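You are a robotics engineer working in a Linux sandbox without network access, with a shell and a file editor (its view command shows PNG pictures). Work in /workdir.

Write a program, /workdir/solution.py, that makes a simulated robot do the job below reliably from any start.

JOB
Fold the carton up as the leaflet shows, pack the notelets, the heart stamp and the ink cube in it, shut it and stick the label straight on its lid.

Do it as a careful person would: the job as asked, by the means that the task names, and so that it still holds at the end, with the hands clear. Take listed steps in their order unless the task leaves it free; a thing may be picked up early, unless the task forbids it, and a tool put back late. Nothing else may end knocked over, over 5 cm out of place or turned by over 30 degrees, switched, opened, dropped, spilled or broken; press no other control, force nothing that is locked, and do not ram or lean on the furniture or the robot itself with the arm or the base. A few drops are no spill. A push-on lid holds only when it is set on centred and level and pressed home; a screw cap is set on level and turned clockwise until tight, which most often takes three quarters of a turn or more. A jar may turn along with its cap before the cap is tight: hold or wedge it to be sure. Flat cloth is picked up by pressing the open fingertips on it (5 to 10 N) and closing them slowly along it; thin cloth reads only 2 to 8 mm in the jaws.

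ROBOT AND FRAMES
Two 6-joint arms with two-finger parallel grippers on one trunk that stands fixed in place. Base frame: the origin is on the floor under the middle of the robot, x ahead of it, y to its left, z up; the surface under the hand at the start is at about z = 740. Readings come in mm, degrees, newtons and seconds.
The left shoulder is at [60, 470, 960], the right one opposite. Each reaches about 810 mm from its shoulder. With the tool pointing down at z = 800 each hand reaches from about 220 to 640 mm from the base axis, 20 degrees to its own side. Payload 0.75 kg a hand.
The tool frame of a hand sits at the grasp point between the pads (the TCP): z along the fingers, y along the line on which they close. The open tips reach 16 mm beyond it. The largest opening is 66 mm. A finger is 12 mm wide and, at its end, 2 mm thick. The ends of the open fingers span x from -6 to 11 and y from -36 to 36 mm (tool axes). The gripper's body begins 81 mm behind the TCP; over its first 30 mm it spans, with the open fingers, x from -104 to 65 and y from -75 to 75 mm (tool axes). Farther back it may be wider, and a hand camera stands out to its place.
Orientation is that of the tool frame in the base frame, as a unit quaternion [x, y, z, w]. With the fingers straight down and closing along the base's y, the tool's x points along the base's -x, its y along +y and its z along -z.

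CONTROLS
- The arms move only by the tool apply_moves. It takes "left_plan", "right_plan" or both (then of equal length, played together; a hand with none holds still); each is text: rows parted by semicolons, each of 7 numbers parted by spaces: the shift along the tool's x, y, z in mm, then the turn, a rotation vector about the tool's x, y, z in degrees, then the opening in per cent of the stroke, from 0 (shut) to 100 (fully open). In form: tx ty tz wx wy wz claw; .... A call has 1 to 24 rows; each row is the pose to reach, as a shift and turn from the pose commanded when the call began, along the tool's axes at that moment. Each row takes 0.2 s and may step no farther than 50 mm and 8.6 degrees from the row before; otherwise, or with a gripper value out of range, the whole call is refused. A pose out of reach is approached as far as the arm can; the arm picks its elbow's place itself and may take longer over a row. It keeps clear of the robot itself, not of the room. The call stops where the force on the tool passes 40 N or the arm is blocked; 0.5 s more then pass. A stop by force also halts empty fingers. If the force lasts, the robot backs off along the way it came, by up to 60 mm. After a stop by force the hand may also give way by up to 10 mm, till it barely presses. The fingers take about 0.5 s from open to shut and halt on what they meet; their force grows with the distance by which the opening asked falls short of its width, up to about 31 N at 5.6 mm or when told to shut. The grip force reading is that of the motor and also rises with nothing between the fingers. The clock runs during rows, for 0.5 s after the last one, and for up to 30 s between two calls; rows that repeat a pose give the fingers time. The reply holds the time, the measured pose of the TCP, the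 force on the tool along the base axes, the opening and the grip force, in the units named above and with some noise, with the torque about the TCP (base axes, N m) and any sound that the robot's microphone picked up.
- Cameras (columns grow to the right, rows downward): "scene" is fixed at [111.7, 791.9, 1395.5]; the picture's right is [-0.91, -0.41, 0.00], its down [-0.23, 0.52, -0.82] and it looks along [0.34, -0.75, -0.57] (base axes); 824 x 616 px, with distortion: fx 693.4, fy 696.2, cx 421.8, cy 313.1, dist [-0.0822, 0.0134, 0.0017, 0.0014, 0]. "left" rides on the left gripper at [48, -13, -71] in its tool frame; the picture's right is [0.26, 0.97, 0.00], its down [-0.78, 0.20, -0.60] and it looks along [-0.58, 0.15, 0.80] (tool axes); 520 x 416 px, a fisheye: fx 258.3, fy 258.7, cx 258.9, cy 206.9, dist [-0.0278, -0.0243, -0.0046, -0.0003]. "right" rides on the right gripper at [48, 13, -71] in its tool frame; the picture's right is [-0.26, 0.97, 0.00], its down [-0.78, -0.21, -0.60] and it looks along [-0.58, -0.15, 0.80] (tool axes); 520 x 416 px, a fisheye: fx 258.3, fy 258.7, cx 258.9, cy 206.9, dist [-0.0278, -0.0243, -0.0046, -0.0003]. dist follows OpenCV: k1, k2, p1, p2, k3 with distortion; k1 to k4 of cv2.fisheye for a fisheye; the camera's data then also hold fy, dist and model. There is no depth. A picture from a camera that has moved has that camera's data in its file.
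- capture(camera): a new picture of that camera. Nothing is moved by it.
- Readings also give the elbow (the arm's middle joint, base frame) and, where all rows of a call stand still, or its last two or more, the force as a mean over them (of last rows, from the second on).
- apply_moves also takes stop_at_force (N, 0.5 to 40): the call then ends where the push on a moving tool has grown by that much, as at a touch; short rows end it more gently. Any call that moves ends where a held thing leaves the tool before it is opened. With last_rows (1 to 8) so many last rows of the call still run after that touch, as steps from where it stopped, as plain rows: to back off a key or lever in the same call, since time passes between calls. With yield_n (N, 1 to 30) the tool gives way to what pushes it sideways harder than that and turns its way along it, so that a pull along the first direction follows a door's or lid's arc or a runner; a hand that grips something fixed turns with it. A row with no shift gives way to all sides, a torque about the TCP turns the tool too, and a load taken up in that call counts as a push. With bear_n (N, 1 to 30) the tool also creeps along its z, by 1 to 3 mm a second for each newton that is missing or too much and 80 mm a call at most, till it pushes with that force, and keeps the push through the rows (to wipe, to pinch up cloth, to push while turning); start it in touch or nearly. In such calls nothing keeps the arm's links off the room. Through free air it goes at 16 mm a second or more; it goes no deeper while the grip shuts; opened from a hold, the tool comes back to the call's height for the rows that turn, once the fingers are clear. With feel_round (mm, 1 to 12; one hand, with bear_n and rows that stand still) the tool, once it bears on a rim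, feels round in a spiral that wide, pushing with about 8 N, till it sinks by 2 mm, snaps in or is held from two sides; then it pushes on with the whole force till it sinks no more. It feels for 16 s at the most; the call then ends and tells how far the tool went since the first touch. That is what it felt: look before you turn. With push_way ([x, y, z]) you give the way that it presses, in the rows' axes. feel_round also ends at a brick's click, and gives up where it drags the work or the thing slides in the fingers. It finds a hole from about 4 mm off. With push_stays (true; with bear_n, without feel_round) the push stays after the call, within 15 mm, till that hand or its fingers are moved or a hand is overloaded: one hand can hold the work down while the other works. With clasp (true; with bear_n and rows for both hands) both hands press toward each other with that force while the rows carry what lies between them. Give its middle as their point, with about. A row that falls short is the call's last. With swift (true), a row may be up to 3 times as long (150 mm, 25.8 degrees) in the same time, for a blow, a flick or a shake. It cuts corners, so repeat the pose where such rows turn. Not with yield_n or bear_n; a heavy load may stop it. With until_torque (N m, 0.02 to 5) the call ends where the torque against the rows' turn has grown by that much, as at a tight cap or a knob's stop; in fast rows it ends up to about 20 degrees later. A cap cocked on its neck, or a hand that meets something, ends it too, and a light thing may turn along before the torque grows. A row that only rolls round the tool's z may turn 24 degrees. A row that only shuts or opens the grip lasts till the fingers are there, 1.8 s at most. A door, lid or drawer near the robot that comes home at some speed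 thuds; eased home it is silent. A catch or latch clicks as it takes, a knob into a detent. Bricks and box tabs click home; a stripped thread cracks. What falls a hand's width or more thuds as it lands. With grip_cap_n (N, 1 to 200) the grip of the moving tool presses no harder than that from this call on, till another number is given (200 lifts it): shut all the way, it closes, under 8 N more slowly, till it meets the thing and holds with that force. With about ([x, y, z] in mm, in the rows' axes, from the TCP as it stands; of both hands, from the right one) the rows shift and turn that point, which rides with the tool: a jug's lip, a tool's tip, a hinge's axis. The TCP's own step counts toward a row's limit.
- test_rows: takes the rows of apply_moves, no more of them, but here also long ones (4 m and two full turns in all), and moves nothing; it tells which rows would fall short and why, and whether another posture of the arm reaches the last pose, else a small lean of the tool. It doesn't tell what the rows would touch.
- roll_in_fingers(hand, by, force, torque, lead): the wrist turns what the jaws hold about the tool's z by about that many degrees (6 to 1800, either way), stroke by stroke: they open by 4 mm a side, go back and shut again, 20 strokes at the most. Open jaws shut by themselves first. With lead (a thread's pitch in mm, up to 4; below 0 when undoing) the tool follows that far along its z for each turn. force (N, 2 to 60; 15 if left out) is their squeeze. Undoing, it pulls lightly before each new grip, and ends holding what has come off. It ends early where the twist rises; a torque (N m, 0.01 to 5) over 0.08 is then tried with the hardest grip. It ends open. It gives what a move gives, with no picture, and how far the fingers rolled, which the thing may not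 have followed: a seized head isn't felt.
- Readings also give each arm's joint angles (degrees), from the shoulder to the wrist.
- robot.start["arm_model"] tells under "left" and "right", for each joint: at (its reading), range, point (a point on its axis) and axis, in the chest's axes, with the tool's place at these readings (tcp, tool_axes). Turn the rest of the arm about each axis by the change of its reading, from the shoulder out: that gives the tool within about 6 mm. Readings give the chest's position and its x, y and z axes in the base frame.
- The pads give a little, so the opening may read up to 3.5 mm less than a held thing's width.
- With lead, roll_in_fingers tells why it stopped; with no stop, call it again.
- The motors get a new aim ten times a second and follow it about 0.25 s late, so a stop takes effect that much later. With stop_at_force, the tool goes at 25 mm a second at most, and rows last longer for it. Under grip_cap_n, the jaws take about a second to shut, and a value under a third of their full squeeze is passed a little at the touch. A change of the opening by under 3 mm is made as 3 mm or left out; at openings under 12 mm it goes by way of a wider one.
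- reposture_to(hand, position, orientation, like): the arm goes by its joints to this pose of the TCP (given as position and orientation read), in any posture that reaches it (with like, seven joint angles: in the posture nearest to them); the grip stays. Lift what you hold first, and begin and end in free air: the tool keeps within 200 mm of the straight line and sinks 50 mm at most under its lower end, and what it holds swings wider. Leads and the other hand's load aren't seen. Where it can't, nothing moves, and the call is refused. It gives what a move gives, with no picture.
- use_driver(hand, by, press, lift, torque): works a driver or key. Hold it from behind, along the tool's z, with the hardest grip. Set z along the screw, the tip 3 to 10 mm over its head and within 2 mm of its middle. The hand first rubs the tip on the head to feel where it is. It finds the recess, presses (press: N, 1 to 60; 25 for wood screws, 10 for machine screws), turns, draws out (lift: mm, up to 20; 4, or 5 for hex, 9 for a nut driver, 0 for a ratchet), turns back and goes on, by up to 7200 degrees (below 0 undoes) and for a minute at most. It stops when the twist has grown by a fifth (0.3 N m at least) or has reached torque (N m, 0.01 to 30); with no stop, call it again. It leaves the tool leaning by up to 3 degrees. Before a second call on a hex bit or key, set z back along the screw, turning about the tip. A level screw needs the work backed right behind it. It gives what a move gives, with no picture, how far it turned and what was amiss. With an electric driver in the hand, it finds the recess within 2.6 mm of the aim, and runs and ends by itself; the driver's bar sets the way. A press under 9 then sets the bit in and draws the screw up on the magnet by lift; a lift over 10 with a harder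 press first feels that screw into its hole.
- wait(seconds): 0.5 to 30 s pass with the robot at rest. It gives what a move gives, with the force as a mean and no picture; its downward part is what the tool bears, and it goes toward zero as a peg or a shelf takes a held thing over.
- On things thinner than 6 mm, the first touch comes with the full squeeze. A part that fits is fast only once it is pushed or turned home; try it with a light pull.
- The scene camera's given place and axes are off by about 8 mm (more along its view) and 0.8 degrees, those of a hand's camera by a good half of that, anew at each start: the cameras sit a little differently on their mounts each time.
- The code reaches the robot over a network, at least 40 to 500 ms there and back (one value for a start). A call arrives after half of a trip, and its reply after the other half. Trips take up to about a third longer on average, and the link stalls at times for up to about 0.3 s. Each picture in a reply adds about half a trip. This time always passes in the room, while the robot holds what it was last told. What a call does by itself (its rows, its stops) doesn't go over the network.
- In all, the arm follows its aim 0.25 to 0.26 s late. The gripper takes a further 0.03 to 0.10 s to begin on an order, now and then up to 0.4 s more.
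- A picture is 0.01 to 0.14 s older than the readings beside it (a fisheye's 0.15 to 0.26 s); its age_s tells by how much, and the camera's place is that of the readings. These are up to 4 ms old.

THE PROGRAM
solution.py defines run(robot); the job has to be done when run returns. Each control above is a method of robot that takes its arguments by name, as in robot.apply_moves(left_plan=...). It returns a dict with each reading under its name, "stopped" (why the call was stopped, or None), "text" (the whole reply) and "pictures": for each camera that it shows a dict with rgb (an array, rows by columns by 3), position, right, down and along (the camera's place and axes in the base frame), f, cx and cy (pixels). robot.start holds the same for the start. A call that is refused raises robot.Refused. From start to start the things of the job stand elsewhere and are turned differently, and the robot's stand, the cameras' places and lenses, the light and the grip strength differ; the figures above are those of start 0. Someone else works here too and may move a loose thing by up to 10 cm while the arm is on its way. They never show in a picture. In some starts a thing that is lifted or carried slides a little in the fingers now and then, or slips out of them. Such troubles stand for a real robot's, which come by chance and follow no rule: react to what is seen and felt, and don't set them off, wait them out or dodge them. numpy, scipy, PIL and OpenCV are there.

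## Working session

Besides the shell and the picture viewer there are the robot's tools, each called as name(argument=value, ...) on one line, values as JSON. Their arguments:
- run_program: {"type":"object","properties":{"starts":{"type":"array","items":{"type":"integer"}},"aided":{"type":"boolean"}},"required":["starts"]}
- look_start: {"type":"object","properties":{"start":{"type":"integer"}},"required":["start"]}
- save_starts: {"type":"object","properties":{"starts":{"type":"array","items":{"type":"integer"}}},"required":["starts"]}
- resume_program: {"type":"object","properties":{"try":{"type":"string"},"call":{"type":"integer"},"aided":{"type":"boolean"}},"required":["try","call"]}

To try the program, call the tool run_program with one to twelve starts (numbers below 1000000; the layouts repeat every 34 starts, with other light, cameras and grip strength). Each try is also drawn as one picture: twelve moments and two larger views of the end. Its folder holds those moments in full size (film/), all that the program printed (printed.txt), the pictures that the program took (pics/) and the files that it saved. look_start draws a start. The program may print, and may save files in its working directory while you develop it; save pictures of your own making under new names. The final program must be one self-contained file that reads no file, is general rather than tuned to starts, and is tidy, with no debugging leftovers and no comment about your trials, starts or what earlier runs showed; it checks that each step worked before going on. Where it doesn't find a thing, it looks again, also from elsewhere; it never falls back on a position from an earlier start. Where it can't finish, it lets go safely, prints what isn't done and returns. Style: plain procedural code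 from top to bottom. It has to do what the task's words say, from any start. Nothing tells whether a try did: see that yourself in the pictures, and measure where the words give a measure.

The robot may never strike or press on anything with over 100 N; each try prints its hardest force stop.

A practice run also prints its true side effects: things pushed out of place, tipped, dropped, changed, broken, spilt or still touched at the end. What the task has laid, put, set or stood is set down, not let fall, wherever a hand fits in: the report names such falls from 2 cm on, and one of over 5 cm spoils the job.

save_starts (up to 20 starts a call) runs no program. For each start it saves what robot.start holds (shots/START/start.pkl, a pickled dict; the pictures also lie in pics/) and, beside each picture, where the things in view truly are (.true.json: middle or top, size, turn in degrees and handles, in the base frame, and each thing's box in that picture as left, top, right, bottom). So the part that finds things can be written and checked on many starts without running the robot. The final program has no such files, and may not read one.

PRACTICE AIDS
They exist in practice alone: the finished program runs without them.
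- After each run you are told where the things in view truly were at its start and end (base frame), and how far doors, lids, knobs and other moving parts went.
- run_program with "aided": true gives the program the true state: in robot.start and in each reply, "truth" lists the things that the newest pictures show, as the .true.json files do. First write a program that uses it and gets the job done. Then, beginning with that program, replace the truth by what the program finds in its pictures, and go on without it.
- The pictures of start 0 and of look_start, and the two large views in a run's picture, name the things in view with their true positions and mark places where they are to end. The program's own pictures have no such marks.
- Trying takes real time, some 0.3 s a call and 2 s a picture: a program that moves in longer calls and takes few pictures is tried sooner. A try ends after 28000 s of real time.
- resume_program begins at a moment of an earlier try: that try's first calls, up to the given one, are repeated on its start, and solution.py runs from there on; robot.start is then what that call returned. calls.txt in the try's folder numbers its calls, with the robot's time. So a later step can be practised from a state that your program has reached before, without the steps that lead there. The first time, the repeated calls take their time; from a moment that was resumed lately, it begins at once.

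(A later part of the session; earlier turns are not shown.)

```bash
cd /workdir/dev; cat lib.py geo.py
```

```text
from functools import lru_cache

import numpy as np
import cv2
from scipy.optimize import least_squares
from scipy.spatial import cKDTree
from scipy.spatial.distance import cdist
from scipy.spatial.transform import Rotation as Rot

HANDS = ('left', 'right')
SIDE = {'left': -1, 'right': 1}          # the sign of u on each hand's side of the carton
OTHER = {'left': 'right', 'right': 'left'}
JOINTS = [0, 1, 3, 4, 5, 6]
TABLE = 740.0
CARD = 1.5
DOWN = np.diag([-1.0, 1.0, -1.0])
TIP = np.array([2.7, 0.0, 16.5])         # middle of the shut fingertips, tool axes
STICK = np.array([0.10, 0.68, 0.50, 0.15, 0.22, 0.22])   # degrees that a joint trails its command
SAG = np.array([0.0, 0.32, 0.0, 0.0, 0.05, 0.0])
STIFF = np.array([43.0, 265.0, 227.0, 78.0, 37.0, 10.4])  # N m per radian
S = {}


class Failed(Exception):
    pass


# ---------------------------------------------------------------- geometry

def unit(v):
    v = np.asarray(v, float)
    return v / np.linalg.norm(v)


def rot(axis, deg):
    if isinstance(axis, str):
        axis = np.eye(3)['xyz'.index(axis)]
    return cv2.Rodrigues(unit(axis) * np.radians(deg))[0]


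def from_vec(deg):
    return cv2.Rodrigues(np.radians(np.asarray(deg, float)))[0]


def to_vec(R):
    return Rot.from_matrix(R).as_rotvec(degrees=True)


def axes(z, y):
    """Tool axes with the fingers along z that close as nearly along y as they can."""
    z = unit(z)
    x = unit(np.cross(y, z))
    return np.column_stack([x, np.cross(z, x), z])


# ---------------------------------------------------------------- the arms

def forward(h, q, jacobian=False):
    m = S['model'][h]
    R, t, points, ways = np.eye(3), np.zeros(3), [], []
    for point, axis, turn in zip(m['point'], m['axis'], np.radians(q - m['at'])):
        points.append(R @ point + t)
        ways.append(R @ axis)
        r = cv2.Rodrigues(axis * turn)[0]
        t = t + R @ (point - r @ point)
        R = R @ r
    p = R @ m['tcp'] + t
    if jacobian:
        return p, R @ m['axes'], np.vstack([np.cross(ways, p - np.array(points)).T, 100 * np.array(ways).T]), points
    return p, R @ m['axes']


def inverse(h, p, R, q):
    """Joint angles near q for a pose, and by how much they miss it."""
    q = np.array(q, float)
    for _ in range(40):
        p0, R0, J, _ = forward(h, q, True)
        miss = np.r_[p - p0, 100 * np.radians(to_vec(R @ R0.T))]
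        if np.linalg.norm(miss) < 0.01:
            break
        step = np.linalg.solve(J.T @ J + np.eye(6), J.T @ miss)
        q += np.degrees(step) * 0.4 / max(0.4, abs(step).max())
    return q, np.linalg.norm(miss)


def next_joints(h, p, R, q):
    """Like inverse, for the next row of a path: near a straight wrist the forearm rolls little and the hand leans a bit instead."""
    start, q = q, np.array(q, float)
    for _ in range(25):
        p0, R0, J, _ = forward(h, q, True)
        J[:3] += np.cross(J[3:].T / 100, R0 @ TIP).T
        drag = 40 * max(0, 1 - abs(q[4] - S['offset'][h][4]) / 20)
        J = np.vstack([J, np.eye(6)[3] * drag])
        miss = np.r_[p - p0 + (R - R0) @ TIP, 100 * np.radians(to_vec(R @ R0.T)), drag * np.radians(start[3] - q[3])]
        step = np.linalg.solve(J.T @ J + np.eye(6), J.T @ miss)
        q += np.degrees(step) * 0.4 / max(0.4, abs(step).max())
        if abs(step).max() < 1e-5:
            break
    return q, max(np.linalg.norm(miss[:3]), np.linalg.norm(miss[3:6]) / 14)


def margin(h, q):
    limits = S['model'][h]['range']
    return min((q - limits[:, 0]).min(), (limits[:, 1] - q).min())


def read_pose(h):
    r = S['reply']
    return np.array(r[h + '_position'], float), Rot.from_quat(r[h + '_orientation']).as_matrix()


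def read_joints(h):
    return inverse(h, *read_pose(h), np.array(S['reply'][h + '_joint angles'])[JOINTS])[0]


def now(h):
    """Where the tool truly is."""
    return forward(h, read_joints(h) + S['offset'][h])


def begin(robot):
    S.update(robot=robot, reply=robot.start, model={}, offset={}, mount={}, command={}, joints={}, lead={}, trim={}, grip={}, angles={}, things={})
    S['given mount'] = {}
    chest = np.array(robot.start['chest position'])
    for h in HANDS:
        m = robot.start['arm_model'][h]
        S['model'][h] = dict(at=np.array(m['at'])[JOINTS], range=np.array(m['range'])[JOINTS],
                             point=np.array(m['point'])[JOINTS] + chest, axis=[unit(m['axis'][j]) for j in JOINTS],
                             tcp=m['tcp'] + chest, axes=Rot.from_matrix(np.transpose(m['tool_axes'])).as_matrix())
        p, R = read_pose(h)
        c, Rc = given_pose(robot.start['pictures'][h])
        S['mount'][h] = S['given mount'][h] = (R.T @ (c - p), R.T @ Rc)
        S['offset'][h] = np.zeros(6)
        S['command'][h] = (p, R)
        S['joints'][h] = read_joints(h)
        S['lead'][h] = np.zeros(6)
        S['trim'][h] = np.zeros(6)
        S['grip'][h] = 100.0


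def aim(h):
    """The true pose that the hand was last sent to."""
    return forward(h, S['joints'][h] + S['offset'][h])


def send(rows, **options):
    """Play rows of commanded poses (p, R, grip), for one hand or both; False if the robot stopped on the way."""
    fine = {h: [S['command'][h] + (S['grip'][h],)] for h in rows}
    for row in zip(*rows.values()):
        count = max(len(between(fine[h][-1], pose, 49, 8.4, np.zeros(3))) for h, pose in zip(rows, row))
        for h, pose in zip(rows, row):
            fine[h] += between(fine[h][-1], pose, 49, 8.4, np.zeros(3), count)
    for i in range(1, max(map(len, fine.values())), 24):
        plans = {}
        for h in rows:
            p0, R0, _ = fine[h][i - 1]
            plans[h + '_plan'] = '; '.join(' '.join('%.3f' % v for v in np.r_[R0.T @ (p - p0), to_vec(R0.T @ R), g])
                                           for p, R, g in fine[h][i:i + 24])
        S['reply'] = reply = S['robot'].apply_moves(**plans, **options)
        halted = reply['stopped'] or any('out of reach' in key for key in reply)
        for h in rows:
            p, R, S['grip'][h] = fine[h][i:i + 24][-1]
            S['command'][h] = read_pose(h) if halted else (p, R)
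            if halted:
                print('HALT', h, reply['stopped'], [(k, v) for k, v in reply.items() if 'reach' in k])
                S['joints'][h], S['lead'][h] = read_joints(h), np.zeros(6)
        if halted:
            return False
    return True


def strain(h, q, force, point=TIP):
    """How far the joints' commands must lie ahead for a point of the tool to push with this force."""
    _, R, J, _ = forward(h, q + S['offset'][h], True)
    return np.degrees(J.T @ np.r_[force, np.cross(R @ point, force) / 100] / 1000 / STIFF)


def press(h, force, point=TIP, shares=(1,)):
    """Stay where the hand is and push with this force."""
    q = S['joints'][h] = read_joints(h)
    S['lead'][h] = np.zeros(6)
    send({h: [forward(h, q - SAG + strain(h, q, share * np.array(force, float), point)) + (S['grip'][h],) for share in shares]})


def follow(paths, rest=1, push={}, **options):
    """Take the hands through true poses (p, R, grip), one to a row, leading each joint by its friction."""
    rows, ends = {}, {}
    count = max(map(len, paths.values())) + rest
    for h, path in paths.items():
        q, lead, rows[h] = S['joints'][h], S['lead'][h], []
        for p, R, g in path:
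            new, miss = next_joints(h, p, R, q + S['offset'][h])
            new -= S['offset'][h]
            if miss > 1 or margin(h, new) < 1.2:
                raise Failed('the %s hand does not reach %s %s' % (h, np.round(p), np.round(new)))
            lead = np.clip(lead + 4 * (new - q), -STICK, STICK)
            q = new
            rows[h].append(forward(h, q + lead - SAG + S['trim'][h] + (strain(h, q, *push[h]) if h in push else 0)) + (g,))
        rows[h] += rows[h][-1:] * (count - len(path))
        ends[h] = q, lead
    for h in ends:
        S['joints'][h], S['lead'][h] = ends[h]
    return send(rows, **options)


def between(a, b, step=25.0, turn=6.0, point=TIP, least=1):
    """Poses from a (left out) to b, with the given point of the tool on a straight line."""
    start, end = a[0] + a[1] @ point, b[0] + b[1] @ point
    w = to_vec(a[1].T @ b[1])
    n = int(max(least, np.ceil(np.linalg.norm(end - start) / step), np.ceil(np.linalg.norm(w) / turn)))
    path = []
    for t in np.arange(1, n + 1) / n:
        R = a[1] @ from_vec(w * t)
        path.append((start + t * (end - start) - R @ point, R, b[2]))
    return path


def route(h, poses, step=25.0, turn=6.0):
    """Rows through the poses (p, R) or (p, R, grip), from where the hand was last sent."""
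    path, last = [], aim(h) + (S['grip'][h],)
    for pose in poses:
        pose = (np.asarray(pose[0], float), pose[1], pose[2] if len(pose) > 2 else last[2])
        path += between(last, pose, step, turn)
        last = pose
    return path


def go(h, *poses, step=25.0, turn=6.0, **options):
    return follow({h: route(h, poses, step, turn)}, **options)


def settle(h, within=0.8, tries=4):
    """In free air, nudge the joints until the fingertips are where they were sent."""
    for _ in range(tries):
        (p, R), (p0, R0) = aim(h), now(h)
        if np.linalg.norm(p + R @ TIP - p0 - R0 @ TIP) < within:
            break
        miss = S['joints'][h] - read_joints(h)
        lead = S['lead'][h].copy()
        for j in np.flatnonzero(abs(miss) > 0.04):
            if lead[j] * np.sign(miss[j]) < 0.9 * STICK[j]:
                lead[j] = np.sign(miss[j]) * STICK[j]
                S['trim'][h][j] *= 0.5
            else:
                S['trim'][h][j] += 0.8 * miss[j]
        S['lead'][h] = lead
        send({h: [forward(h, S['joints'][h] + lead - SAG + S['trim'][h]) + (S['grip'][h],)] * 2})


# ---------------------------------------------------------------- cameras

def given_pose(pic):
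    return np.array(pic['position'], float), Rot.from_matrix(np.transpose([pic['right'], pic['down'], pic['along']])).as_matrix()


def project(pic, pose, points):
    X = (points - pose[0]) @ pose[1]
    k = pic['dist']
    if pic['model'] == 'fisheye':
        r = np.hypot(X[..., 0], X[..., 1]) + 1e-9
        t = np.minimum(np.arctan2(r, X[..., 2]), 1.35)
        s = t * (1 + t ** 2 * (k[0] + t ** 2 * (k[1] + t ** 2 * (k[2] + t ** 2 * k[3])))) / r
        x, y = X[..., 0] * s, X[..., 1] * s
    else:
        a, b = X[..., 0] / X[..., 2], X[..., 1] / X[..., 2]
        r2 = np.minimum(a * a + b * b, 2)
        s = 1 + r2 * (k[0] + r2 * (k[1] + r2 * k[4]))
        x = a * s + 2 * k[2] * a * b + k[3] * (r2 + 2 * a * a)
        y = b * s + k[2] * (r2 + 2 * b * b) + 2 * k[3] * a * b
    return np.stack([pic['f'] * x + pic['cx'], pic['fy'] * y + pic['cy']], -1)


def sample(image, pixels):
    pixels = pixels.astype('float32')
    return cv2.remap(image, pixels[..., 0], pixels[..., 1], cv2.INTER_LINEAR, borderValue=0)


def camera_pose(h, q, offset=None, mount=None):
    p, R = forward(h, q + (S['offset'][h] if offset is None else offset))
    c, Rc = mount or S['mount'][h]
    return p + R @ c, R @ Rc


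def look(h):
    """A picture from a hand at rest, with how pink and how light each pixel is."""
    pic = dict(S['robot'].capture(camera=h)['pictures'][h], hand=h)
    c, Rc = given_pose(pic)
    c0, R0 = S['given mount'][h]
    R = Rc @ R0.T
    pic['q'] = inverse(h, c - R @ c0, R, S['joints'][h])[0]
    pic['pose'] = camera_pose(h, pic['q'])
    return shade(pic)


def shade(pic):
    f = pic['rgb'].astype('float32')
    pic['pink'] = cv2.GaussianBlur((f[..., 2] + 0.35 * f[..., 0] - 1.35 * f[..., 1]) / (f.sum(2) + 30), (0, 0), 0.7)
    pic['light'] = cv2.GaussianBlur(f.mean(2), (0, 0), 0.7)
    return pic


# ---------------------------------------------------------------- the flat blank

HALF_OUTLINE = [(0, -86), (6, -88), (10.5, -92), (12, -95.5), (73.4, -95.5), (74, -93.5), (92, -93.5), (114.5, -79), (114.5, -53),
                (111, -49), (110, -46.5), (125.7, -46.5), (126, -44), (131, -43.3), (179, -41), (179, 41), (131, 43.3), (126, 44),
                (125.7, 46.5), (110, 46.5), (111, 49), (114.5, 53), (114.5, 79), (92, 93.5), (74, 93.5), (70, 96), (69, 98), (76, 99),
                (90, 107), (100, 118), (107, 130), (109.5, 140), (109.5, 164), (67.5, 180), (67.5, 185), (63, 185.5), (63, 208),
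                (60, 219), (53, 226), (43, 229), (0, 229)]
OUTLINE = np.array(HALF_OUTLINE + [(-u, v) for u, v in HALF_OUTLINE[-2:0:-1]], float)


def rim_points(corners, step=4.0):
    points, ways = [], []
    for a, b in zip(corners, np.roll(corners, -1, 0)):
        length = np.linalg.norm(b - a)
        if length >= 7:
            n = int(length // step)
            points += [a + t * (b - a) for t in (np.arange(n) + 0.5) / n]
            ways += [(b - a) / length] * n
    return np.array(points), np.array(ways)


def frame(place):
    """Origin and axes of the carton (u to the right, v to the lid, z up) from x, y and yaw."""
    return np.array([place[0], place[1], TABLE]), rot('z', place[2])


def find_edges(pic, pose, points, outward, reach):
    """Where the pink ends near each point: found or not, the pixel, and the edge's normal in the picture."""
    a = project(pic, pose, points)
    along = project(pic, pose, points + np.cross([0, 0, 1], outward)) - a
    n = np.stack([along[:, 1], -along[:, 0]], 1) / (np.linalg.norm(along, axis=1)[:, None] + 1e-9)
    n *= np.sign(((project(pic, pose, points + outward) - a) * n).sum(1))[:, None]
    s = np.arange(-reach - 3, reach + 3.1, 0.5)
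    pixels = a[:, None] + s[None, :, None] * n[:, None]
    fall = cv2.filter2D(sample(pic['pink'], pixels), -1, np.r_[np.ones(5), 0, -np.ones(5)][None] / 5)
    fall[cv2.erode(sample(pic['light'], pixels), np.ones((1, 17))) < 75] = 0
    i, j = np.arange(len(a)), fall[:, 6:-6].argmax(1) + 6
    found = (fall[i, j] > 0.035) & (j > 6) & (j < len(s) - 7)
    fine = np.clip((fall[i, j - 1] - fall[i, j + 1]) / (2 * (fall[i, j - 1] - 2 * fall[i, j] + fall[i, j + 1]) - 1e-9), -1, 1)
    return found, a + (s[j] + 0.5 * fine)[:, None] * n, n


def track_blank(pic, place):
    """Fit the camera's pose to the flat blank's rim; keep the edges found with the picture."""
    origin, M = frame(place)
    flat, ways = rim_points(OUTLINE)
    local = np.c_[flat, np.full(len(flat), 1.2)]
    points, outward = local @ M.T + origin, np.c_[ways[:, 1], -ways[:, 0], 0 * ways[:, 0]] @ M.T
    c, R = pic['pose']
    for reach in (30, 25, 14, 8, 4, 3):
        found, pixels, normals = find_edges(pic, (c, R), points, outward, reach)
        if found.sum() < 60:
            return False

        def misses(x):
            seen = project(pic, (c + x[:3], from_vec(x[3:] / 2) @ R), points[found])
            return np.r_[((seen - pixels[found]) * normals[found]).sum(1), x * reach * 0.01]
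        fit = least_squares(misses, np.zeros(6), loss='cauchy', f_scale=max(0.5, reach / 5))
        c, R = c + fit.x[:3], from_vec(fit.x[3:] / 2) @ R
    pic['rim'] = (local[found], pixels[found], normals[found])
    pic['tracked'] = (c, R)
    return np.median(abs(fit.fun[:-6])) < 0.6


def calibrate(pics, place, sure=0.0):
    """Fit the joints' offsets, the cameras' mounts and the blank's place to all pictures of its rim."""
    def unpack(x, k):
        c, R = S['given mount'][HANDS[k]]
        x = x[3 + 12 * k:15 + 12 * k]
        return x[:6], (c + x[6:9], from_vec(x[9:]) @ R)

    def misses(x):
        origin, M = frame(place + x[:3])
        out = [x[:3] * sure, x[3:] * np.tile([0.5] * 6 + [0.25] * 3 + [2.0] * 3, 2)]
        for pic in pics:
            local, pixels, normals = pic['rim']
            pose = camera_pose(pic['hand'], pic['q'], *unpack(x, HANDS.index(pic['hand'])))
            out.append(0.5 * ((project(pic, pose, local @ M.T + origin) - pixels) * normals).sum(1))
        return np.concatenate(out)
    fit = least_squares(misses, np.zeros(27), loss='soft_l1')
    for k, h in enumerate(HANDS):
        S['offset'][h], S['mount'][h] = unpack(fit.x, k)
    print('calibration', fit.x.round(1), np.median(abs(fit.fun[27:])) * 2 if pics else 0)
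    return place + fit.x[:3]

# ---------------------------------------------------------------- the carton's panels

def mirrored(half):
    return half + [(-u, v) for u, v in half[::-1] if u]


# name: (parent, a point of its crease, the way from the crease to its free end, outline), all on the flat blank
PANELS = {
    'base': (None, (0, 0), (1, 0), mirrored([(75.7, -46), (75.7, 46)])),
    'front': ('base', (0, -46), (0, -1), mirrored([(0, -86), (6, -88), (10.5, -92), (12, -95.5), (73.4, -95.5), (73.4, -46)])),
    'back': ('base', (0, 46), (0, 1), mirrored([(73.4, 46), (73.4, 96)])),
    'lid': ('back', (0, 96), (0, 1), mirrored([(67.5, 96), (67.5, 185.5)])),
    'tuck': ('lid', (0, 185.5), (0, 1), mirrored([(63, 185.5), (63, 208), (60, 219), (53, 226), (43, 229)])),
}
for hand, s in SIDE.items():
    for part, parent, u, corners in [
            ('front ear', 'front', 73.4, [(73.4, -93.5), (92, -93.5), (114.5, -79), (114.5, -53), (111, -49), (73.4, -49)]),
            ('back ear', 'back', 73.4, [(73.4, 49), (111, 49), (114.5, 53), (114.5, 79), (92, 93.5), (73.4, 93.5)]),
            ('outer', 'base', 75.7, [(75.7, -46.5), (125.7, -46.5), (125.7, 46.5), (75.7, 46.5)]),
            ('top', hand + ' outer', 125.7, [(125.7, -44), (130.6, -43.3), (130.6, 43.3), (125.7, 44)]),
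            ('inner', hand + ' top', 130.6, [(130.6, -43.3), (179, -41), (179, 41), (130.6, 43.3)]),
            ('wing', 'lid', 67.5, [(67.5, 98), (76, 99), (90, 107), (100, 118), (107, 130), (109.5, 140), (109.5, 164), (67.5, 180)])]:
        PANELS[hand + ' ' + part] = (parent, (s * u, 0), (s, 0), [(s * a, b) for a, b in corners[::s]])


def fold(angles):
    """For each panel, the turn and shift that take it from the flat blank to its place in the carton's frame."""
    poses = {None: (np.eye(3), np.zeros(3))}
    for name, (parent, point, way, _) in PANELS.items():
        R, t = poses[parent]
        r = rot([way[1], -way[0], 0], angles.get(name, 0.0))
        c = np.array([point[0], point[1], CARD / 2])
        poses[name] = (R @ r, t + R @ (c - r @ c))
    return poses


def spread(corners, step=5.0):
    corners = np.array(corners, 'float32')
    low, high = corners.min(0), corners.max(0)
    grid = np.stack(np.meshgrid(*[np.linspace(a, b, int((b - a) / step) + 2) for a, b in zip(low, high)]), -1).reshape(-1, 2)
    inside = [cv2.pointPolygonTest(corners, tuple(p), True) > -0.3 for p in grid.tolist()]
    return np.c_[grid[inside], np.full(sum(inside), CARD / 2)]


SKIN = {name: spread(panel[3]) for name, panel in PANELS.items()}


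@lru_cache(None)
def hand_balls(h, width):
    """Balls (x, y, z, radius) in the tool's axes that fill the hand."""
    balls = []
    for side in (-1, 1):
        for s in (2, 7, 13, 20, 28, 37, 47, 58, 70, 84):
            r, wide = 1.2 + 0.15 * s, s if s < 80 else 45
            for x in np.linspace(-2.5 - 0.22 * wide + r, 8 + 0.3 * wide - r, 3):
                balls.append((x, side * (width / 2 + r), 16.5 - s, r))
        balls += [(x, side * y, -97, 16) for x in (-14, 14) for y in (12, 36, 60)]
    balls += [(0, 0, z, 32) for z in (-112, -140, -170, -200)]
    balls += [(54, 14 * SIDE[h], -78, 11), (-50, 0, -127, 18), (-82, 0, -122, 28)]
    return np.array(balls)
```

```bash
cd /workdir/dev; cat prim.py prim2.py e21.py
```

```text
def tilt(du, dv, az):
    """Tool axes in the carton's frame: the hand leans du degrees toward +u and dv toward +v; its camera is on the side az."""
    z = unit([-np.tan(np.radians(du)), -np.tan(np.radians(dv)), -1])
    return axes(z, np.cross(z, [np.cos(np.radians(az)), np.sin(np.radians(az)), 0]))
def own(h): return 0 if h=='right' else 180
def pad(R,way,width=66):
    """the tip of the pad of the finger that lies on this side"""
    return TIP+[0,np.sign(R[:,1]@way)*width/2,0]
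def wait(t): S['reply']=S['robot'].wait(seconds=t)
def back(pose,d,up=0): return (pose[0]-d*pose[1][:,2]+[0,0,up],)+tuple(pose[1:])
def park(h): return at(SIDE[h]*190,0,150,tilt(SIDE[h]*10,0,own(h)),100)
def hold(h,u,v,R,g=0,F=22,high=110):
    travel(h,at(u,v,high,R,g));go(h,at(u,v,12,R),step=30,rest=0);go(h,at(u,v,4,R),step=4,rest=0)
    press(h,[0,0,-F],shares=(.25,.5,.75,1))
def unhold(h,high=110):
    press(h,[0,0,2]);p,R=now(h);follow({h:[(p+[0,0,z],R,S['grip'][h]) for z in (5,12,30,60,90,high)]},rest=0)
def pinch(h,edge,n,D,gam,names,az,gap=5,F=18,turn=7,stay=3):
    n=np.r_[unit(n),0];ax=np.cross([0,0,1],n)      # turning about ax leans the hand inward
    R=axes([0,0,-1],n);R=rot(ax,-1.6)@(R if R[:,0]@rot('z',az)[:,0]>0 else axes([0,0,-1],-n))
    OUT=pad(R,-n);e=np.r_[edge,0]-gap*n
    travel(h,at(e[0],e[1],90,R,100,OUT));go(h,at(e[0],e[1],7,R,100,OUT),step=30,rest=0)
    go(h,at(e[0],e[1],0,R,100,OUT),step=3.6,push={h:([0,0,-F/2],TIP)},rest=0)
    def st(tag):
        w=S['reply'][h+'_width'];retrue()
        print(tag,'out',local(h,pad(R,-n,w)),'in',local(h,pad(R,n,w)),'w %.1f gf %.1f'%(w,S['reply'][h+'_grip_force']),[round(ang(k),1) for k in names])
    press(h,[0,0,-F],pad(R,n,24),(.75,1))
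    send({h:[S['command'][h]+(42/.66,)]*5},grip_cap_n=11);st('closed')
    w=S['reply'][h+'_width'] if not MOCK else 55
    IN=pad(R,n,w+1);S['joints'][h]=read_joints(h);p=local(h,IN)
    if not MOCK: R=frame(S['place'])[1].T@now(h)[1]
    else: p=np.r_[edge,1]+n*w
    N=int(np.ceil(gam/turn));path=[at(*p,rot(ax,gam*(i+1)/N)@R,42/.66,pad(R,n,w+1-3*((i+1)/N)**2)) for i in range(N)]
    follow({h:path},push={h:([0,0,-F],IN)},rest=0);st('roll')
    wait(stay)
    Re=rot(ax,gam)@R;w=S['reply'][h+'_width']
    go(h,at(*(p+[0,0,4]),Re,min(100,(w+3)/.66),IN),at(*(p+[0,0,8]),Re,100,IN),at(*(p+[0,0,50]),Re,100,IN),at(*(p+[0,0,90]),R,100,IN),turn=7,rest=0,grip_cap_n=200)
    retrue();tell('pinched')
def clamped(name,angles,point,lam,flip,width=0):
    """Pose with the outer pad's tip on the panel's outer face at a point of the flat blank."""
    R,t=fold(angles)[name]
    Rt=R@axes(-rot('z',lam)@np.r_[PANELS[name][2],0],[0,0,flip])
    return at(*(R@np.r_[point,0]+t),Rt,width/.66,TIP-[0,flip*max(width,CARD)/2,0])
def drive(h,name,keys,marks,point,flip,width=0,turn=6,**kw):
    """marks: rows of the hinges' angles and, last, the hand's slant in the panel's plane"""
    marks=np.array(marks,float);path=[]
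    for a,b in zip(marks,marks[1:]):
        n=int(np.linalg.norm(b-a)/turn)+1
        for t in np.arange(1,n+1)/n:
            m=a+t*(b-a);S['angles'].update(zip(keys,m));path.append(clamped(name,S['angles'],point,m[-1],flip,width))
        if MOCK: clear(h,path[-1],'%s %s'%(name,b),[name])
    follow({h:path},**kw)

def drag(h,goal,u=0,v=0,F=10,du=12):
    s=SIDE[h];R=tilt(s*du,0,own(h))
    travel(h,at(u,v,90,R,100));go(h,at(u,v,9,R),step=30,rest=0);go(h,at(u,v,1.5,R),step=4,rest=0)
    press(h,[0,0,-F],shares=(.5,1))
    a=np.array(S['place']);goal=np.array(goal,float);p0,R0=now(h);o0,M0=frame(a)
    n=int(max(np.linalg.norm((goal-a)[:2])/10,abs(goal-a)[2]/3))+2;path=[]
    for t in np.arange(1,n+1)/n:
        o,M=frame(a+t*(goal-a));path.append((o+M@M0.T@(p0-o0),M@M0.T@R0,100))
    way=np.r_[unit((goal-a)[:2]+1e-9),0]
    follow({h:path},push={h:(.3*F*way+[0,0,-F],TIP)})
    unhold(h,90)
    if MOCK: S['place']=goal;globals()['retrue']=lambda:0
    retrue();tell('dragged')
def choose(name,angles,G,lam,az):
    return 1 if (frame(S['place'])[1].T@clamped(name,angles,G,lam,1)[1])[:,0]@rot('z',az)[:,0]>0 else -1
def wall(h,w):
    s=SIDE[h];name={1:'back',-1:'front'}[w];ear='%s %s ear'%(h,name);k={1:'B',-1:'F'}[w];ke=h[0].upper()+name[0]+'e'
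    for i in range(3):
        pinch(h,(s*114.5,w*66),(-s,0),53,33 if w<0 else 30,[k,ke],-90)
        if MOCK or not ang(ke)<8: break
    snap(h)
    trueangles(**{ke:21})
    G=(s*(99 if w>0 else 93),w*71);L=s*w;lam=L*(20 if w>0 else 10)
    A=S['angles'];A[ear]=55;flip=choose(ear,A,G,lam,-90)
    B=clamped(ear,A,G,lam,flip,40);R=frame(S['place'])[1].T@B[1];P=TIP-[0,flip*20,0]
    travel(h,at(s*125,w*72,90,R,40/.66,P))
    hold(OTHER[h],-s*58,-w*22,tilt(-s*50,0,own(OTHER[h])))
    go(h,at(s*122,w*72,4.5,R,None,P),step=25,rest=0)
    go(h,at(s*106,w*72,4,R,None,P),B,step=6,rest=0)
    follow({h:[clamped(ear,A,G,lam,flip,x) for x in (32,24,16,8,0)]},grip_cap_n=14,rest=3);tell('shut')
    M=[(0,55,lam),(50,45,L*42),(85,15,L*60),(104,0,L*60)] if w>0 else [(0,55,lam),(60,42,L*35),(90,10,L*62),(124,-5,L*62)]
    drive(h,ear,[name,ear],M[:3],G,flip,rest=0);drive(h,ear,[name,ear],M[2:],G,flip,rest=0,grip_cap_n=200);snap(h);snap()
    wait(6);tell('held')
    drive(h,ear,[name,ear],[M[-1],(62,0,L*56) if w>0 else (82,0,L*75)],G,flip)
    p,R=aim(h);go(h,(p,R,40),rest=2,grip_cap_n=200);go(h,back((p,R),90),rest=0)
    unhold(OTHER[h]);trueangles(**{k:62,ke:8});tell('free')
def ear(h,w):
    s=SIDE[h];name={1:'back',-1:'front'}[w];ear='%s %s ear'%(h,name);ke=h[0].upper()+name[0]+'e'
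    A=S['angles'];rest=A[name];G=(s*(101 if w>0 else 97),w*69);lam=s*w*(58 if w>0 else 85);a=63 if w>0 else 80;e=A.get(ear,0)
    A[name]=a;flip=choose(ear,A,G,lam,own(h) if w>0 else 180-own(h))
    p,R,_=clamped(ear,A,G,lam,flip);p=p+vec(0,w*6,0)
    travel(h,back((p,R,55),70));go(h,(p,R),step=15,rest=0)
    go(h,clamped(ear,A,G,lam,flip),step=3,rest=4,grip_cap_n=14);tell('shut')
    drive(h,ear,[name,ear],[(a,e,lam),(a,120,lam)],G,flip,rest=0,turn=8);snap(h)
    wait(5);tell('held')
    drive(h,ear,[name,ear],[(a,120,lam),(a,82,lam)],G,flip,turn=8)
    p,R=aim(h);go(h,(p,R,30),rest=2,grip_cap_n=200);go(h,back((p,R),80),rest=0)
    A[name]=rest;trueangles(**{ke:70});tell('free')
def side_up(h):
    s=SIDE[h];c=h[0].upper();keys=[h+' outer',h+' top',h+' inner'];A=S['angles']
    for i in range(3):
        pinch(h,(s*181,6),(-s,0),53,28,[c+'top',c+'in'],-90)
        if MOCK or not ang(c+'in')+ang(c+'top')<8: break
    trueangles();G=(s*160,0);A.update(zip(keys,(0,27,27)));flip=choose(keys[2],A,G,0,-90)
    B=clamped(keys[2],A,G,0,flip,40);R=frame(S['place'])[1].T@B[1];P=TIP-[0,flip*20,0]
    travel(h,at(s*185,0,90,R,40/.66,P))
    hold(OTHER[h],-s*15,0,tilt(-s*36,0,own(h)))
    go(h,at(s*185,0,4,R,None,P),step=25,rest=0)
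    go(h,at(s*170,0,3.5,R,None,P),B,step=6,rest=0)
    follow({h:[clamped(keys[2],A,G,0,flip,x) for x in (32,24,16,8,0)]},grip_cap_n=14,rest=3);tell('shut')
    drive(h,keys[2],keys,[(0,27,27,0),(60,15,15,0),(93,1,1,0)],G,flip,rest=0);snap(h);snap()
    wait(5);tell('held')
    drive(h,keys[2],keys,[(93,1,1,0),(62,5,5,0)],G,flip)
    p,R=aim(h);go(h,(p,R,30),rest=2,grip_cap_n=200);go(h,back((p,R),45),rest=0)
    trueangles(**{c+'out':53,c+'top':8,c+'in':8});tell('free')
def peg(h,outer,inner,beta,w,ell=28,off=0):
    """leading tip on the inner wall's outer face"""
    s=SIDE[h];A=S['angles'];A.update({h+' outer':outer,h+' top':inner/2,h+' inner':inner/2})
    R,t=fold(A)[h+' inner'];Rt=tilt(s*beta,-8,-90)
    return at(*(R@[s*(130.6+ell),0,-off]+t),Rt,w/.66,pad(Rt,[-s,0,0],w+np.interp(outer+inner,[150,190],[4,0])))
def roll(h):
    s=SIDE[h];c=h[0].upper();A=S['angles'];o=A[h+' outer'];i=A[h+' top']+A[h+' inner']
    a=peg(h,o,i,32,38,off=12)
    go(h,back(a,45),a,step=15,rest=0)
    M=np.array([(o,i,32,38,28),(88,40,25,38,27),(90,90,22,35,26),(90,120,18,31,28),(90,150,10,20,32),(90,172,2,10,33)],float)
    for a,b in zip(M,M[1:]):
        path=[peg(h,*(a+t*(b-a))) for t in np.arange(1,7)/6]
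        if MOCK: clear(h,path[-1],'peg',[])
        follow({h:path},rest=0);tell('peg %s'%b);snap(h)
    R=tilt(0,-8,-90)
    go(h,at(s*73.3,0,17,R,0),rest=4);tell('shut');snap(h);snap()
def ear_top(h,name,a,d=35):
    A=dict(S['angles']);A[name]=a;R,t=fold(A)['%s %s ear'%(h,name)]
    return R@[SIDE[h]*(73.4+d),(1 if name=='back' else -1)*(93.5-(d-18.6)*.647),.75]+t
def brace(h,F=6):
    s=SIDE[h];A=S['angles'];R=tilt(s*18,0,own(h));f,b=A['front'],A['back'];path=[]
    for a in np.linspace(min(f,b),93,10):
        pf,pb=ear_top(h,'front',max(a,f)),ear_top(h,'back',max(a,b));w=min(66,pb[1]-pf[1]-2)
        c=(pf+pb)/2
        if a<f: c=pb-[0,w/2+1,0]
        if a<b: c=pf+[0,w/2+1,0]
        path.append(at(*(c+[0,0,1.5]),R,w/.66))
    travel(h,back(path[0],0,60));go(h,back(path[0],0,8),step=20,rest=1);settle(h);tell('over');snap(h)
    follow({h:[back(path[0],0,4),path[0]]},push={h:([0,0,-F/2],TIP)});tell('on')
    for i in (1,4,7):
        follow({h:path[i:i+3]},push={h:([0,0,-F],TIP)},rest=0);tell('pull')
    A['front']=A['back']=92
    snap(h)
    if MOCK: clear(h,path[-1],'brace')

def hold_ear(h,w,F=6):
    s=SIDE[h];name={1:'back',-1:'front'}[w];ear='%s %s ear'%(h,name)
    A=S['angles'];G=(s*(101 if w>0 else 97),w*69);lam=s*w*(60 if w>0 else 80);a=A[name];e=A[ear]
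    flip=choose(ear,A,G,lam,-90)
    p,R,_=clamped(ear,A,G,lam,flip)
    travel(h,back((p,R,40),70));go(h,(p,R),step=15,rest=0)
    go(h,(p,R,0),rest=3,grip_cap_n=200);tell('shut')
    drive(h,ear,[name,ear],[(a,e,lam),(86,e,lam)],G,flip,rest=0)
    press(h,[0,0,-F]);tell('upright')
def roll(h):
    s=SIDE[h];c=h[0].upper();A=S['angles']
    a=peg(h,35,14,32,38,off=14)
    go(h,back(a,30,30),a,step=15,rest=0);snap(h);tell('under')
    M=np.array([(35,14,32,38,28),(60,16,30,38,28),(88,40,25,38,28),(90,90,22,39,30),(90,120,18,36,33),(90,145,12,26,36),(90,165,6,14,36)],float)
    for a,b in zip(M,M[1:]):
        path=[peg(h,*(a+t*(b-a))) for t in np.arange(1,7)/6]
        if MOCK: clear(h,path[-1],'peg',[])
        follow({h:path},rest=0);tell('peg %s'%b[:2])
        if b[1] in(16,90): snap(h)
    R=tilt(0,-8,-90)
    go(h,at(s*73,0,17,R,0),rest=4);tell('shut');snap(h)

def push_front(h,F=8):
    s=SIDE[h];R=tilt(s*35,-10,own(OTHER[h]))
    travel(h,at(s*60,-85,110,R,0));go(h,at(s*25,-84,38,R),step=20,rest=0)
    clear(h,aim(h),'before push')
    go(h,at(s*25,-64,38,R),step=6,rest=0);tell('push')
    go(h,at(s*25,-52,38,R),step=4,rest=0,push={h:(vec(0,F/2,0),TIP)});tell('push')
    clear(h,aim(h),'pushed')
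    go(h,at(s*25,-52,38,R),step=4,rest=2,push={h:(vec(0,F,0),TIP)});tell('push')

def let_go(h,d=70,w=30):
    p,R=now(h);S['joints'][h]=read_joints(h);go(h,(p,R,w),rest=2,grip_cap_n=200);go(h,back((p,R),d),rest=0)
def upright(h,w,goals):
    s=SIDE[h];name={1:'back',-1:'front'}[w];ear='%s %s ear'%(h,name)
    A=S['angles'];G=(s*(101 if w>0 else 99),w*69);lam=s*w*(60 if w>0 else 85);a=A[name];e=A[ear]
    flip=choose(ear,A,G,lam,-90 if w>0 else 90)
    p,R,_=clamped(ear,A,G,lam,flip)
    travel(h,back((p,R,40),70));go(h,(p,R),step=15,rest=0);clear(h,aim(h),'at ear')
    go(h,(p,R,0),rest=3,grip_cap_n=200);snap(h);tell('shut')
    for g in goals:
        drive(h,ear,[name,ear],[(a,e,lam),(g,e,lam)],G,flip,rest=1,turn=4);a=g;tell('to %d'%g);print(angs('F','B'),S['reply'][h+'_moment'])

def on_wall(name,a,u,hh,R,off=2.5,g=0):
    w=1 if name=='back' else -1
    Rw,t=fold({name:a})[name]
    return at(*(Rw@[u,w*(46+hh),-off]+t),R,g),frame(S['place'])[1]@Rw[:,2]
def overbend(h,w,goals,u=-55,hh=38):
    s=SIDE[h];name={1:'back',-1:'front'}[w];k=name[0].upper();A=S['angles'];a=A[name]
    def Rof(a): return tilt(s*np.interp(a,[60,150],[45,25]),np.interp(a,[60,150],[30,5]),own(OTHER[h])) if w>0 else tilt(s*15,-np.interp(a,[70,150],[15,12]),own(h))
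    p=on_wall(name,a-18,u,hh,Rof(a))[0]
    travel(h,back(p,90,20));go(h,back(p,60),p,step=15,rest=0);clear(h,p,'behind');snap(h);tell('behind')
    last=a-18
    for g,F in goals:
        path=[on_wall(name,x,u,hh,Rof(x))[0] for x in np.linspace(last,g,int((g-last)/6)+2)[1:]];last=g
        A[name]=g
        follow({h:path},push={h:(F*on_wall(name,g,u,hh,Rof(g))[1],TIP)},rest=1);clear(h,path[-1],'at %d'%g);snap(h);tell('to %d %d N'%(g,F));print(angs(k,'lid'))
    wait(4);tell('held');snap()
    follow({h:[on_wall(name,x,u,hh,Rof(x))[0] for x in np.linspace(last,66,12)[1:]]},rest=0);A[name]=88
    go(h,back(aim(h),70,20),rest=0);snap(h);tell('free');print(angs(k,'lid'))

def hold_flap(h): hold(h,SIDE[h]*143,0,tilt(SIDE[h]*20,0,own(h)),100)
def hold_base(h): hold(h,SIDE[h]*17,-8,tilt(SIDE[h]*17,0,90+SIDE[h]*68),high=80,F=20);snap(OTHER[h]);trueangles();tell('holding')
def set_back(h,goal=155):
    s=SIDE[h];A=S['angles'];G=(s*48,142);lam=-s*48;keys=['back','lid'];A.setdefault('lid',0)
    flip=choose('lid',A,G,lam,own(h));b,l=A['back'],A['lid']
    p,R,_=clamped('lid',A,G,lam,flip)
    travel(h,back((p,R,70),80));clear(h,aim(h),'over');go(h,(p,R),step=20,rest=0)
    go(h,(p,R,0),rest=3,grip_cap_n=200);tell('shut')
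    drive(h,'lid',keys,[(b,l,lam),(90,0,lam)],G,flip,rest=0)
    press(h,[0,0,-6]);top=local(h);tell('upright')
    drive(h,'lid',keys,[(90,0,lam),(125,-35,lam)],G,flip,rest=0,push={h:([0,0,-7],TIP)},turn=8);snap(h);tell('125')
    F=12
    drive(h,'lid',keys,[(125,-35,lam),(goal,90-goal,lam)],G,flip,rest=1,push={h:([0,0,-F],TIP)},turn=8)
    for i in range(3):
        a=180-np.degrees(np.arcsin(np.clip(1-(top[2]-local(h)[2])/50,0,1)));snap(h);tell('F %.1f angle %.1f'%(F,a));print(angs('B','lid'))
        F+=np.clip(.9*(goal-a),-5,6)*(not MOCK)
        follow({h:[aim(h)+(0,)]*4},push={h:([0,0,-F],TIP)})
    drive(h,'lid',keys,[(goal,90-goal,lam),(102,-34,lam)],G,flip,rest=1,turn=9)
    go(h,clamped('lid',dict(back=92,lid=-35),G,lam,flip)[:2]+(70,),rest=1,step=5);go(h,back(aim(h),75),rest=0);A.update(back=89,lid=-35)
def set_front(h,goal=153):
    s=SIDE[h];a=S['angles']['front'];R=tilt(s*15,-14,own(h));u=s*30
    P=lambda a:on_wall('front',a,u,38,R,1.5)
    travel(h,back(P(a-22)[0],0,70));go(h,P(a-22)[0],step=20,rest=0)
    follow({h:[P(x)[0] for x in np.linspace(a-15,125,9)]},push={h:(1.5*P(100)[1],TIP)},rest=0);tell('125')
    F=9;way=unit(P(goal)[1]+[0,0,-1])
    follow({h:[P(x)[0] for x in np.linspace(132,goal,4)]},push={h:(F*way,TIP)})
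    for i in range(2):
        t=local(h);a=np.degrees(np.arctan2(t[2]-.75,-46-t[1]))+1;snap(h);tell('F %.1f angle %.1f'%(F,a));print(angs('F'))
        F+=np.clip(.9*(goal-a),-5,6)*(not MOCK)
        follow({h:[aim(h)+(0,)]*4},push={h:(F*way,TIP)})
    follow({h:[P(x)[0] for x in np.linspace(goal,68,9)[1:]]},rest=0);go(h,back(aim(h),0,30),rest=0)
def ear(h,w,goal=150):
    s=SIDE[h];name={1:'back',-1:'front'}[w];ear='%s %s ear'%(h,name)
    A=S['angles'];G=(s*(101 if w>0 else 99),w*69);lam=s*w*(56 if w>0 else 83);l2=s*w*(73 if w>0 else 83);a=A[name];e=A.get(ear,0)
    flip=choose(ear,A,G,lam,own(h) if w>0 else 180-own(h))
    p,R,_=clamped(ear,A,G,lam,flip)
    travel(h,back((p,R,45),55));clear(h,aim(h),'over');go(h,(p,R),step=18,rest=0);clear(h,aim(h),'at')
    go(h,(p,R,0),rest=3,grip_cap_n=14);tell('shut')
    drive(h,ear,[name,ear],[(a,e,lam),(90,45,l2),(90,100,l2),(90,goal,l2)],G,flip,rest=0,turn=8);snap(h)
    wait(4);tell('held')
    drive(h,ear,[name,ear],[(90,goal,l2),(90,92,l2)],G,flip,turn=8)
    p,R=aim(h);go(h,(p,R,25),rest=2,grip_cap_n=200);go(h,back((p,R),45),rest=0);A[ear]=85;snap(h);tell('free')

def side_point(h,outer,inner,ell):
    R,t=fold({h+' outer':outer,h+' top':inner/2,h+' inner':inner/2})[h+' inner']
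    return R@[SIDE[h]*(130.6+ell),0,0]+t
def curl(h):
    s=SIDE[h];c=h[0].upper();A=S['angles'];keys=[h+' outer',h+' top',h+' inner'];G=(s*156,0)
    def pose(u,z,lean,w=30):
        R=tilt(s*lean,0,-90);return at(s*u,0,z,R,w/.66,pad(R,[s,0,0],w))
    travel(h,pose(192,60,8));go(h,pose(192,12,8),step=25,rest=0)
    go(h,pose(189,2,9),pose(177,2,9),pose(166,20,12),pose(151,33,14),step=6,rest=0);snap(h);tell('curled')
    go(h,pose(133,34,14),pose(122,31,14),pose(114,26,14),step=5,rest=3);A.update(zip(keys,(0,11,110)));clear(h,aim(h),'over');snap(h);tell('over');wait(2)
    A.update(zip(keys,(0,5,66)));flip=choose(keys[2],A,G,0,-90)
    go(h,pose(130,29,16),clamped(keys[2],A,G,0,flip,30),step=6,rest=0);snap(h);tell('back')
    follow({h:[clamped(keys[2],A,G,0,flip,x) for x in (24,16,8,0)]},grip_cap_n=14,rest=3);snap(h);tell('shut')
    drive(h,keys[2],keys,[(0,5,66,0),(45,4,32,0),(93,2,8,0)],G,flip,rest=0);snap(h)
    wait(3);tell('held')
    drive(h,keys[2],keys,[(93,2,8,0),(41,2,12,0)],G,flip,turn=8)
    p,R=aim(h);go(h,(p,R,30),rest=2,grip_cap_n=200);go(h,back((p,R),45),rest=0);A.update(zip(keys,(45,2,12)));snap(h);tell('free')
def lift_side(h):
    c=h[0].upper()
    for i in range(3):
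        pinch(h,(SIDE[h]*181,6),(-SIDE[h],0),53,28,[c+'top',c+'in'],-90)
        if MOCK or not ang(c+'in')+ang(c+'top')<8: break
    trueangles(**{c+'top':15,c+'in':15})
def roll(h):
    s=SIDE[h];c=h[0].upper();A=S['angles'];o,i=A[h+' outer'],A[h+' top']+A[h+' inner']
    a=peg(h,o,i,32,38,off=16)
    travel(h,back(a,15,40));go(h,a,step=15,rest=0);clear(h,a,'under');tell('under')
    M=np.array([(o,i,32,38,26),(64,25,32,38,26),(70,65,30,38,26),(80,92,26,38,26),(90,115,18,32,29),(90,145,12,25,33),(90,165,5,18,35)],float)
    for a,b in zip(M,M[1:]):
        path=[peg(h,*(a+t*(b-a))) for t in np.arange(1,7)/6]
        follow({h:path},rest=0);clear(h,path[-1],'peg');snap(h);tell('peg %s'%b[:2])
    latch(h)
def latch(h):
    s=SIDE[h];c=h[0].upper();A=S['angles']
    R=tilt(0,-8,-90)
    go(h,at(s*72.5,0,17,R,12/.66),step=2,rest=0);snap(h);tell('upright')
    send({h:[S['command'][h]+(4.5/.66,)]*4},grip_cap_n=200);snap(h);tell('shut');print(S['reply'][h+'_grip_force'],S['reply'][h+'_width'])
    p,R=now(h)
    for F,ds in((10,(2,4,5,6)),(18,(7,8,9,10))):
        follow({h:[(p-[0,0,d],R,4.5/.66) for d in ds]},push={h:([0,0,-F],TIP)});snap(h);tell('slid');print(S['reply'][h+'_grip_force'],S['reply'][h+'_width'])
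    press(h,[0,0,0]);send({h:[S['command'][h]+(60,)]*3});go(h,back(now(h),60),rest=0);A.update({h+' top':88,h+' inner':92});snap(h);tell('open')
    unhold(OTHER[h],70)
def run(robot):
    resume(robot,'035_start11','ears');A=S['angles']
    unhold('left');hold_base('left');lift_side('right');curl('right');unhold('left',70);seen('r_up');must(A['right outer']>35)
    hold_base('right');lift_side('left');curl('left');travel('left',park('left'));seen('l_up',('left','scene'),False);mark('up');must(A['left outer']>35)
    roll('left');seen('l_in');must(A['left top']>80)
    hold_base('left');roll('right');seen('r_in');mark('rolled')
```

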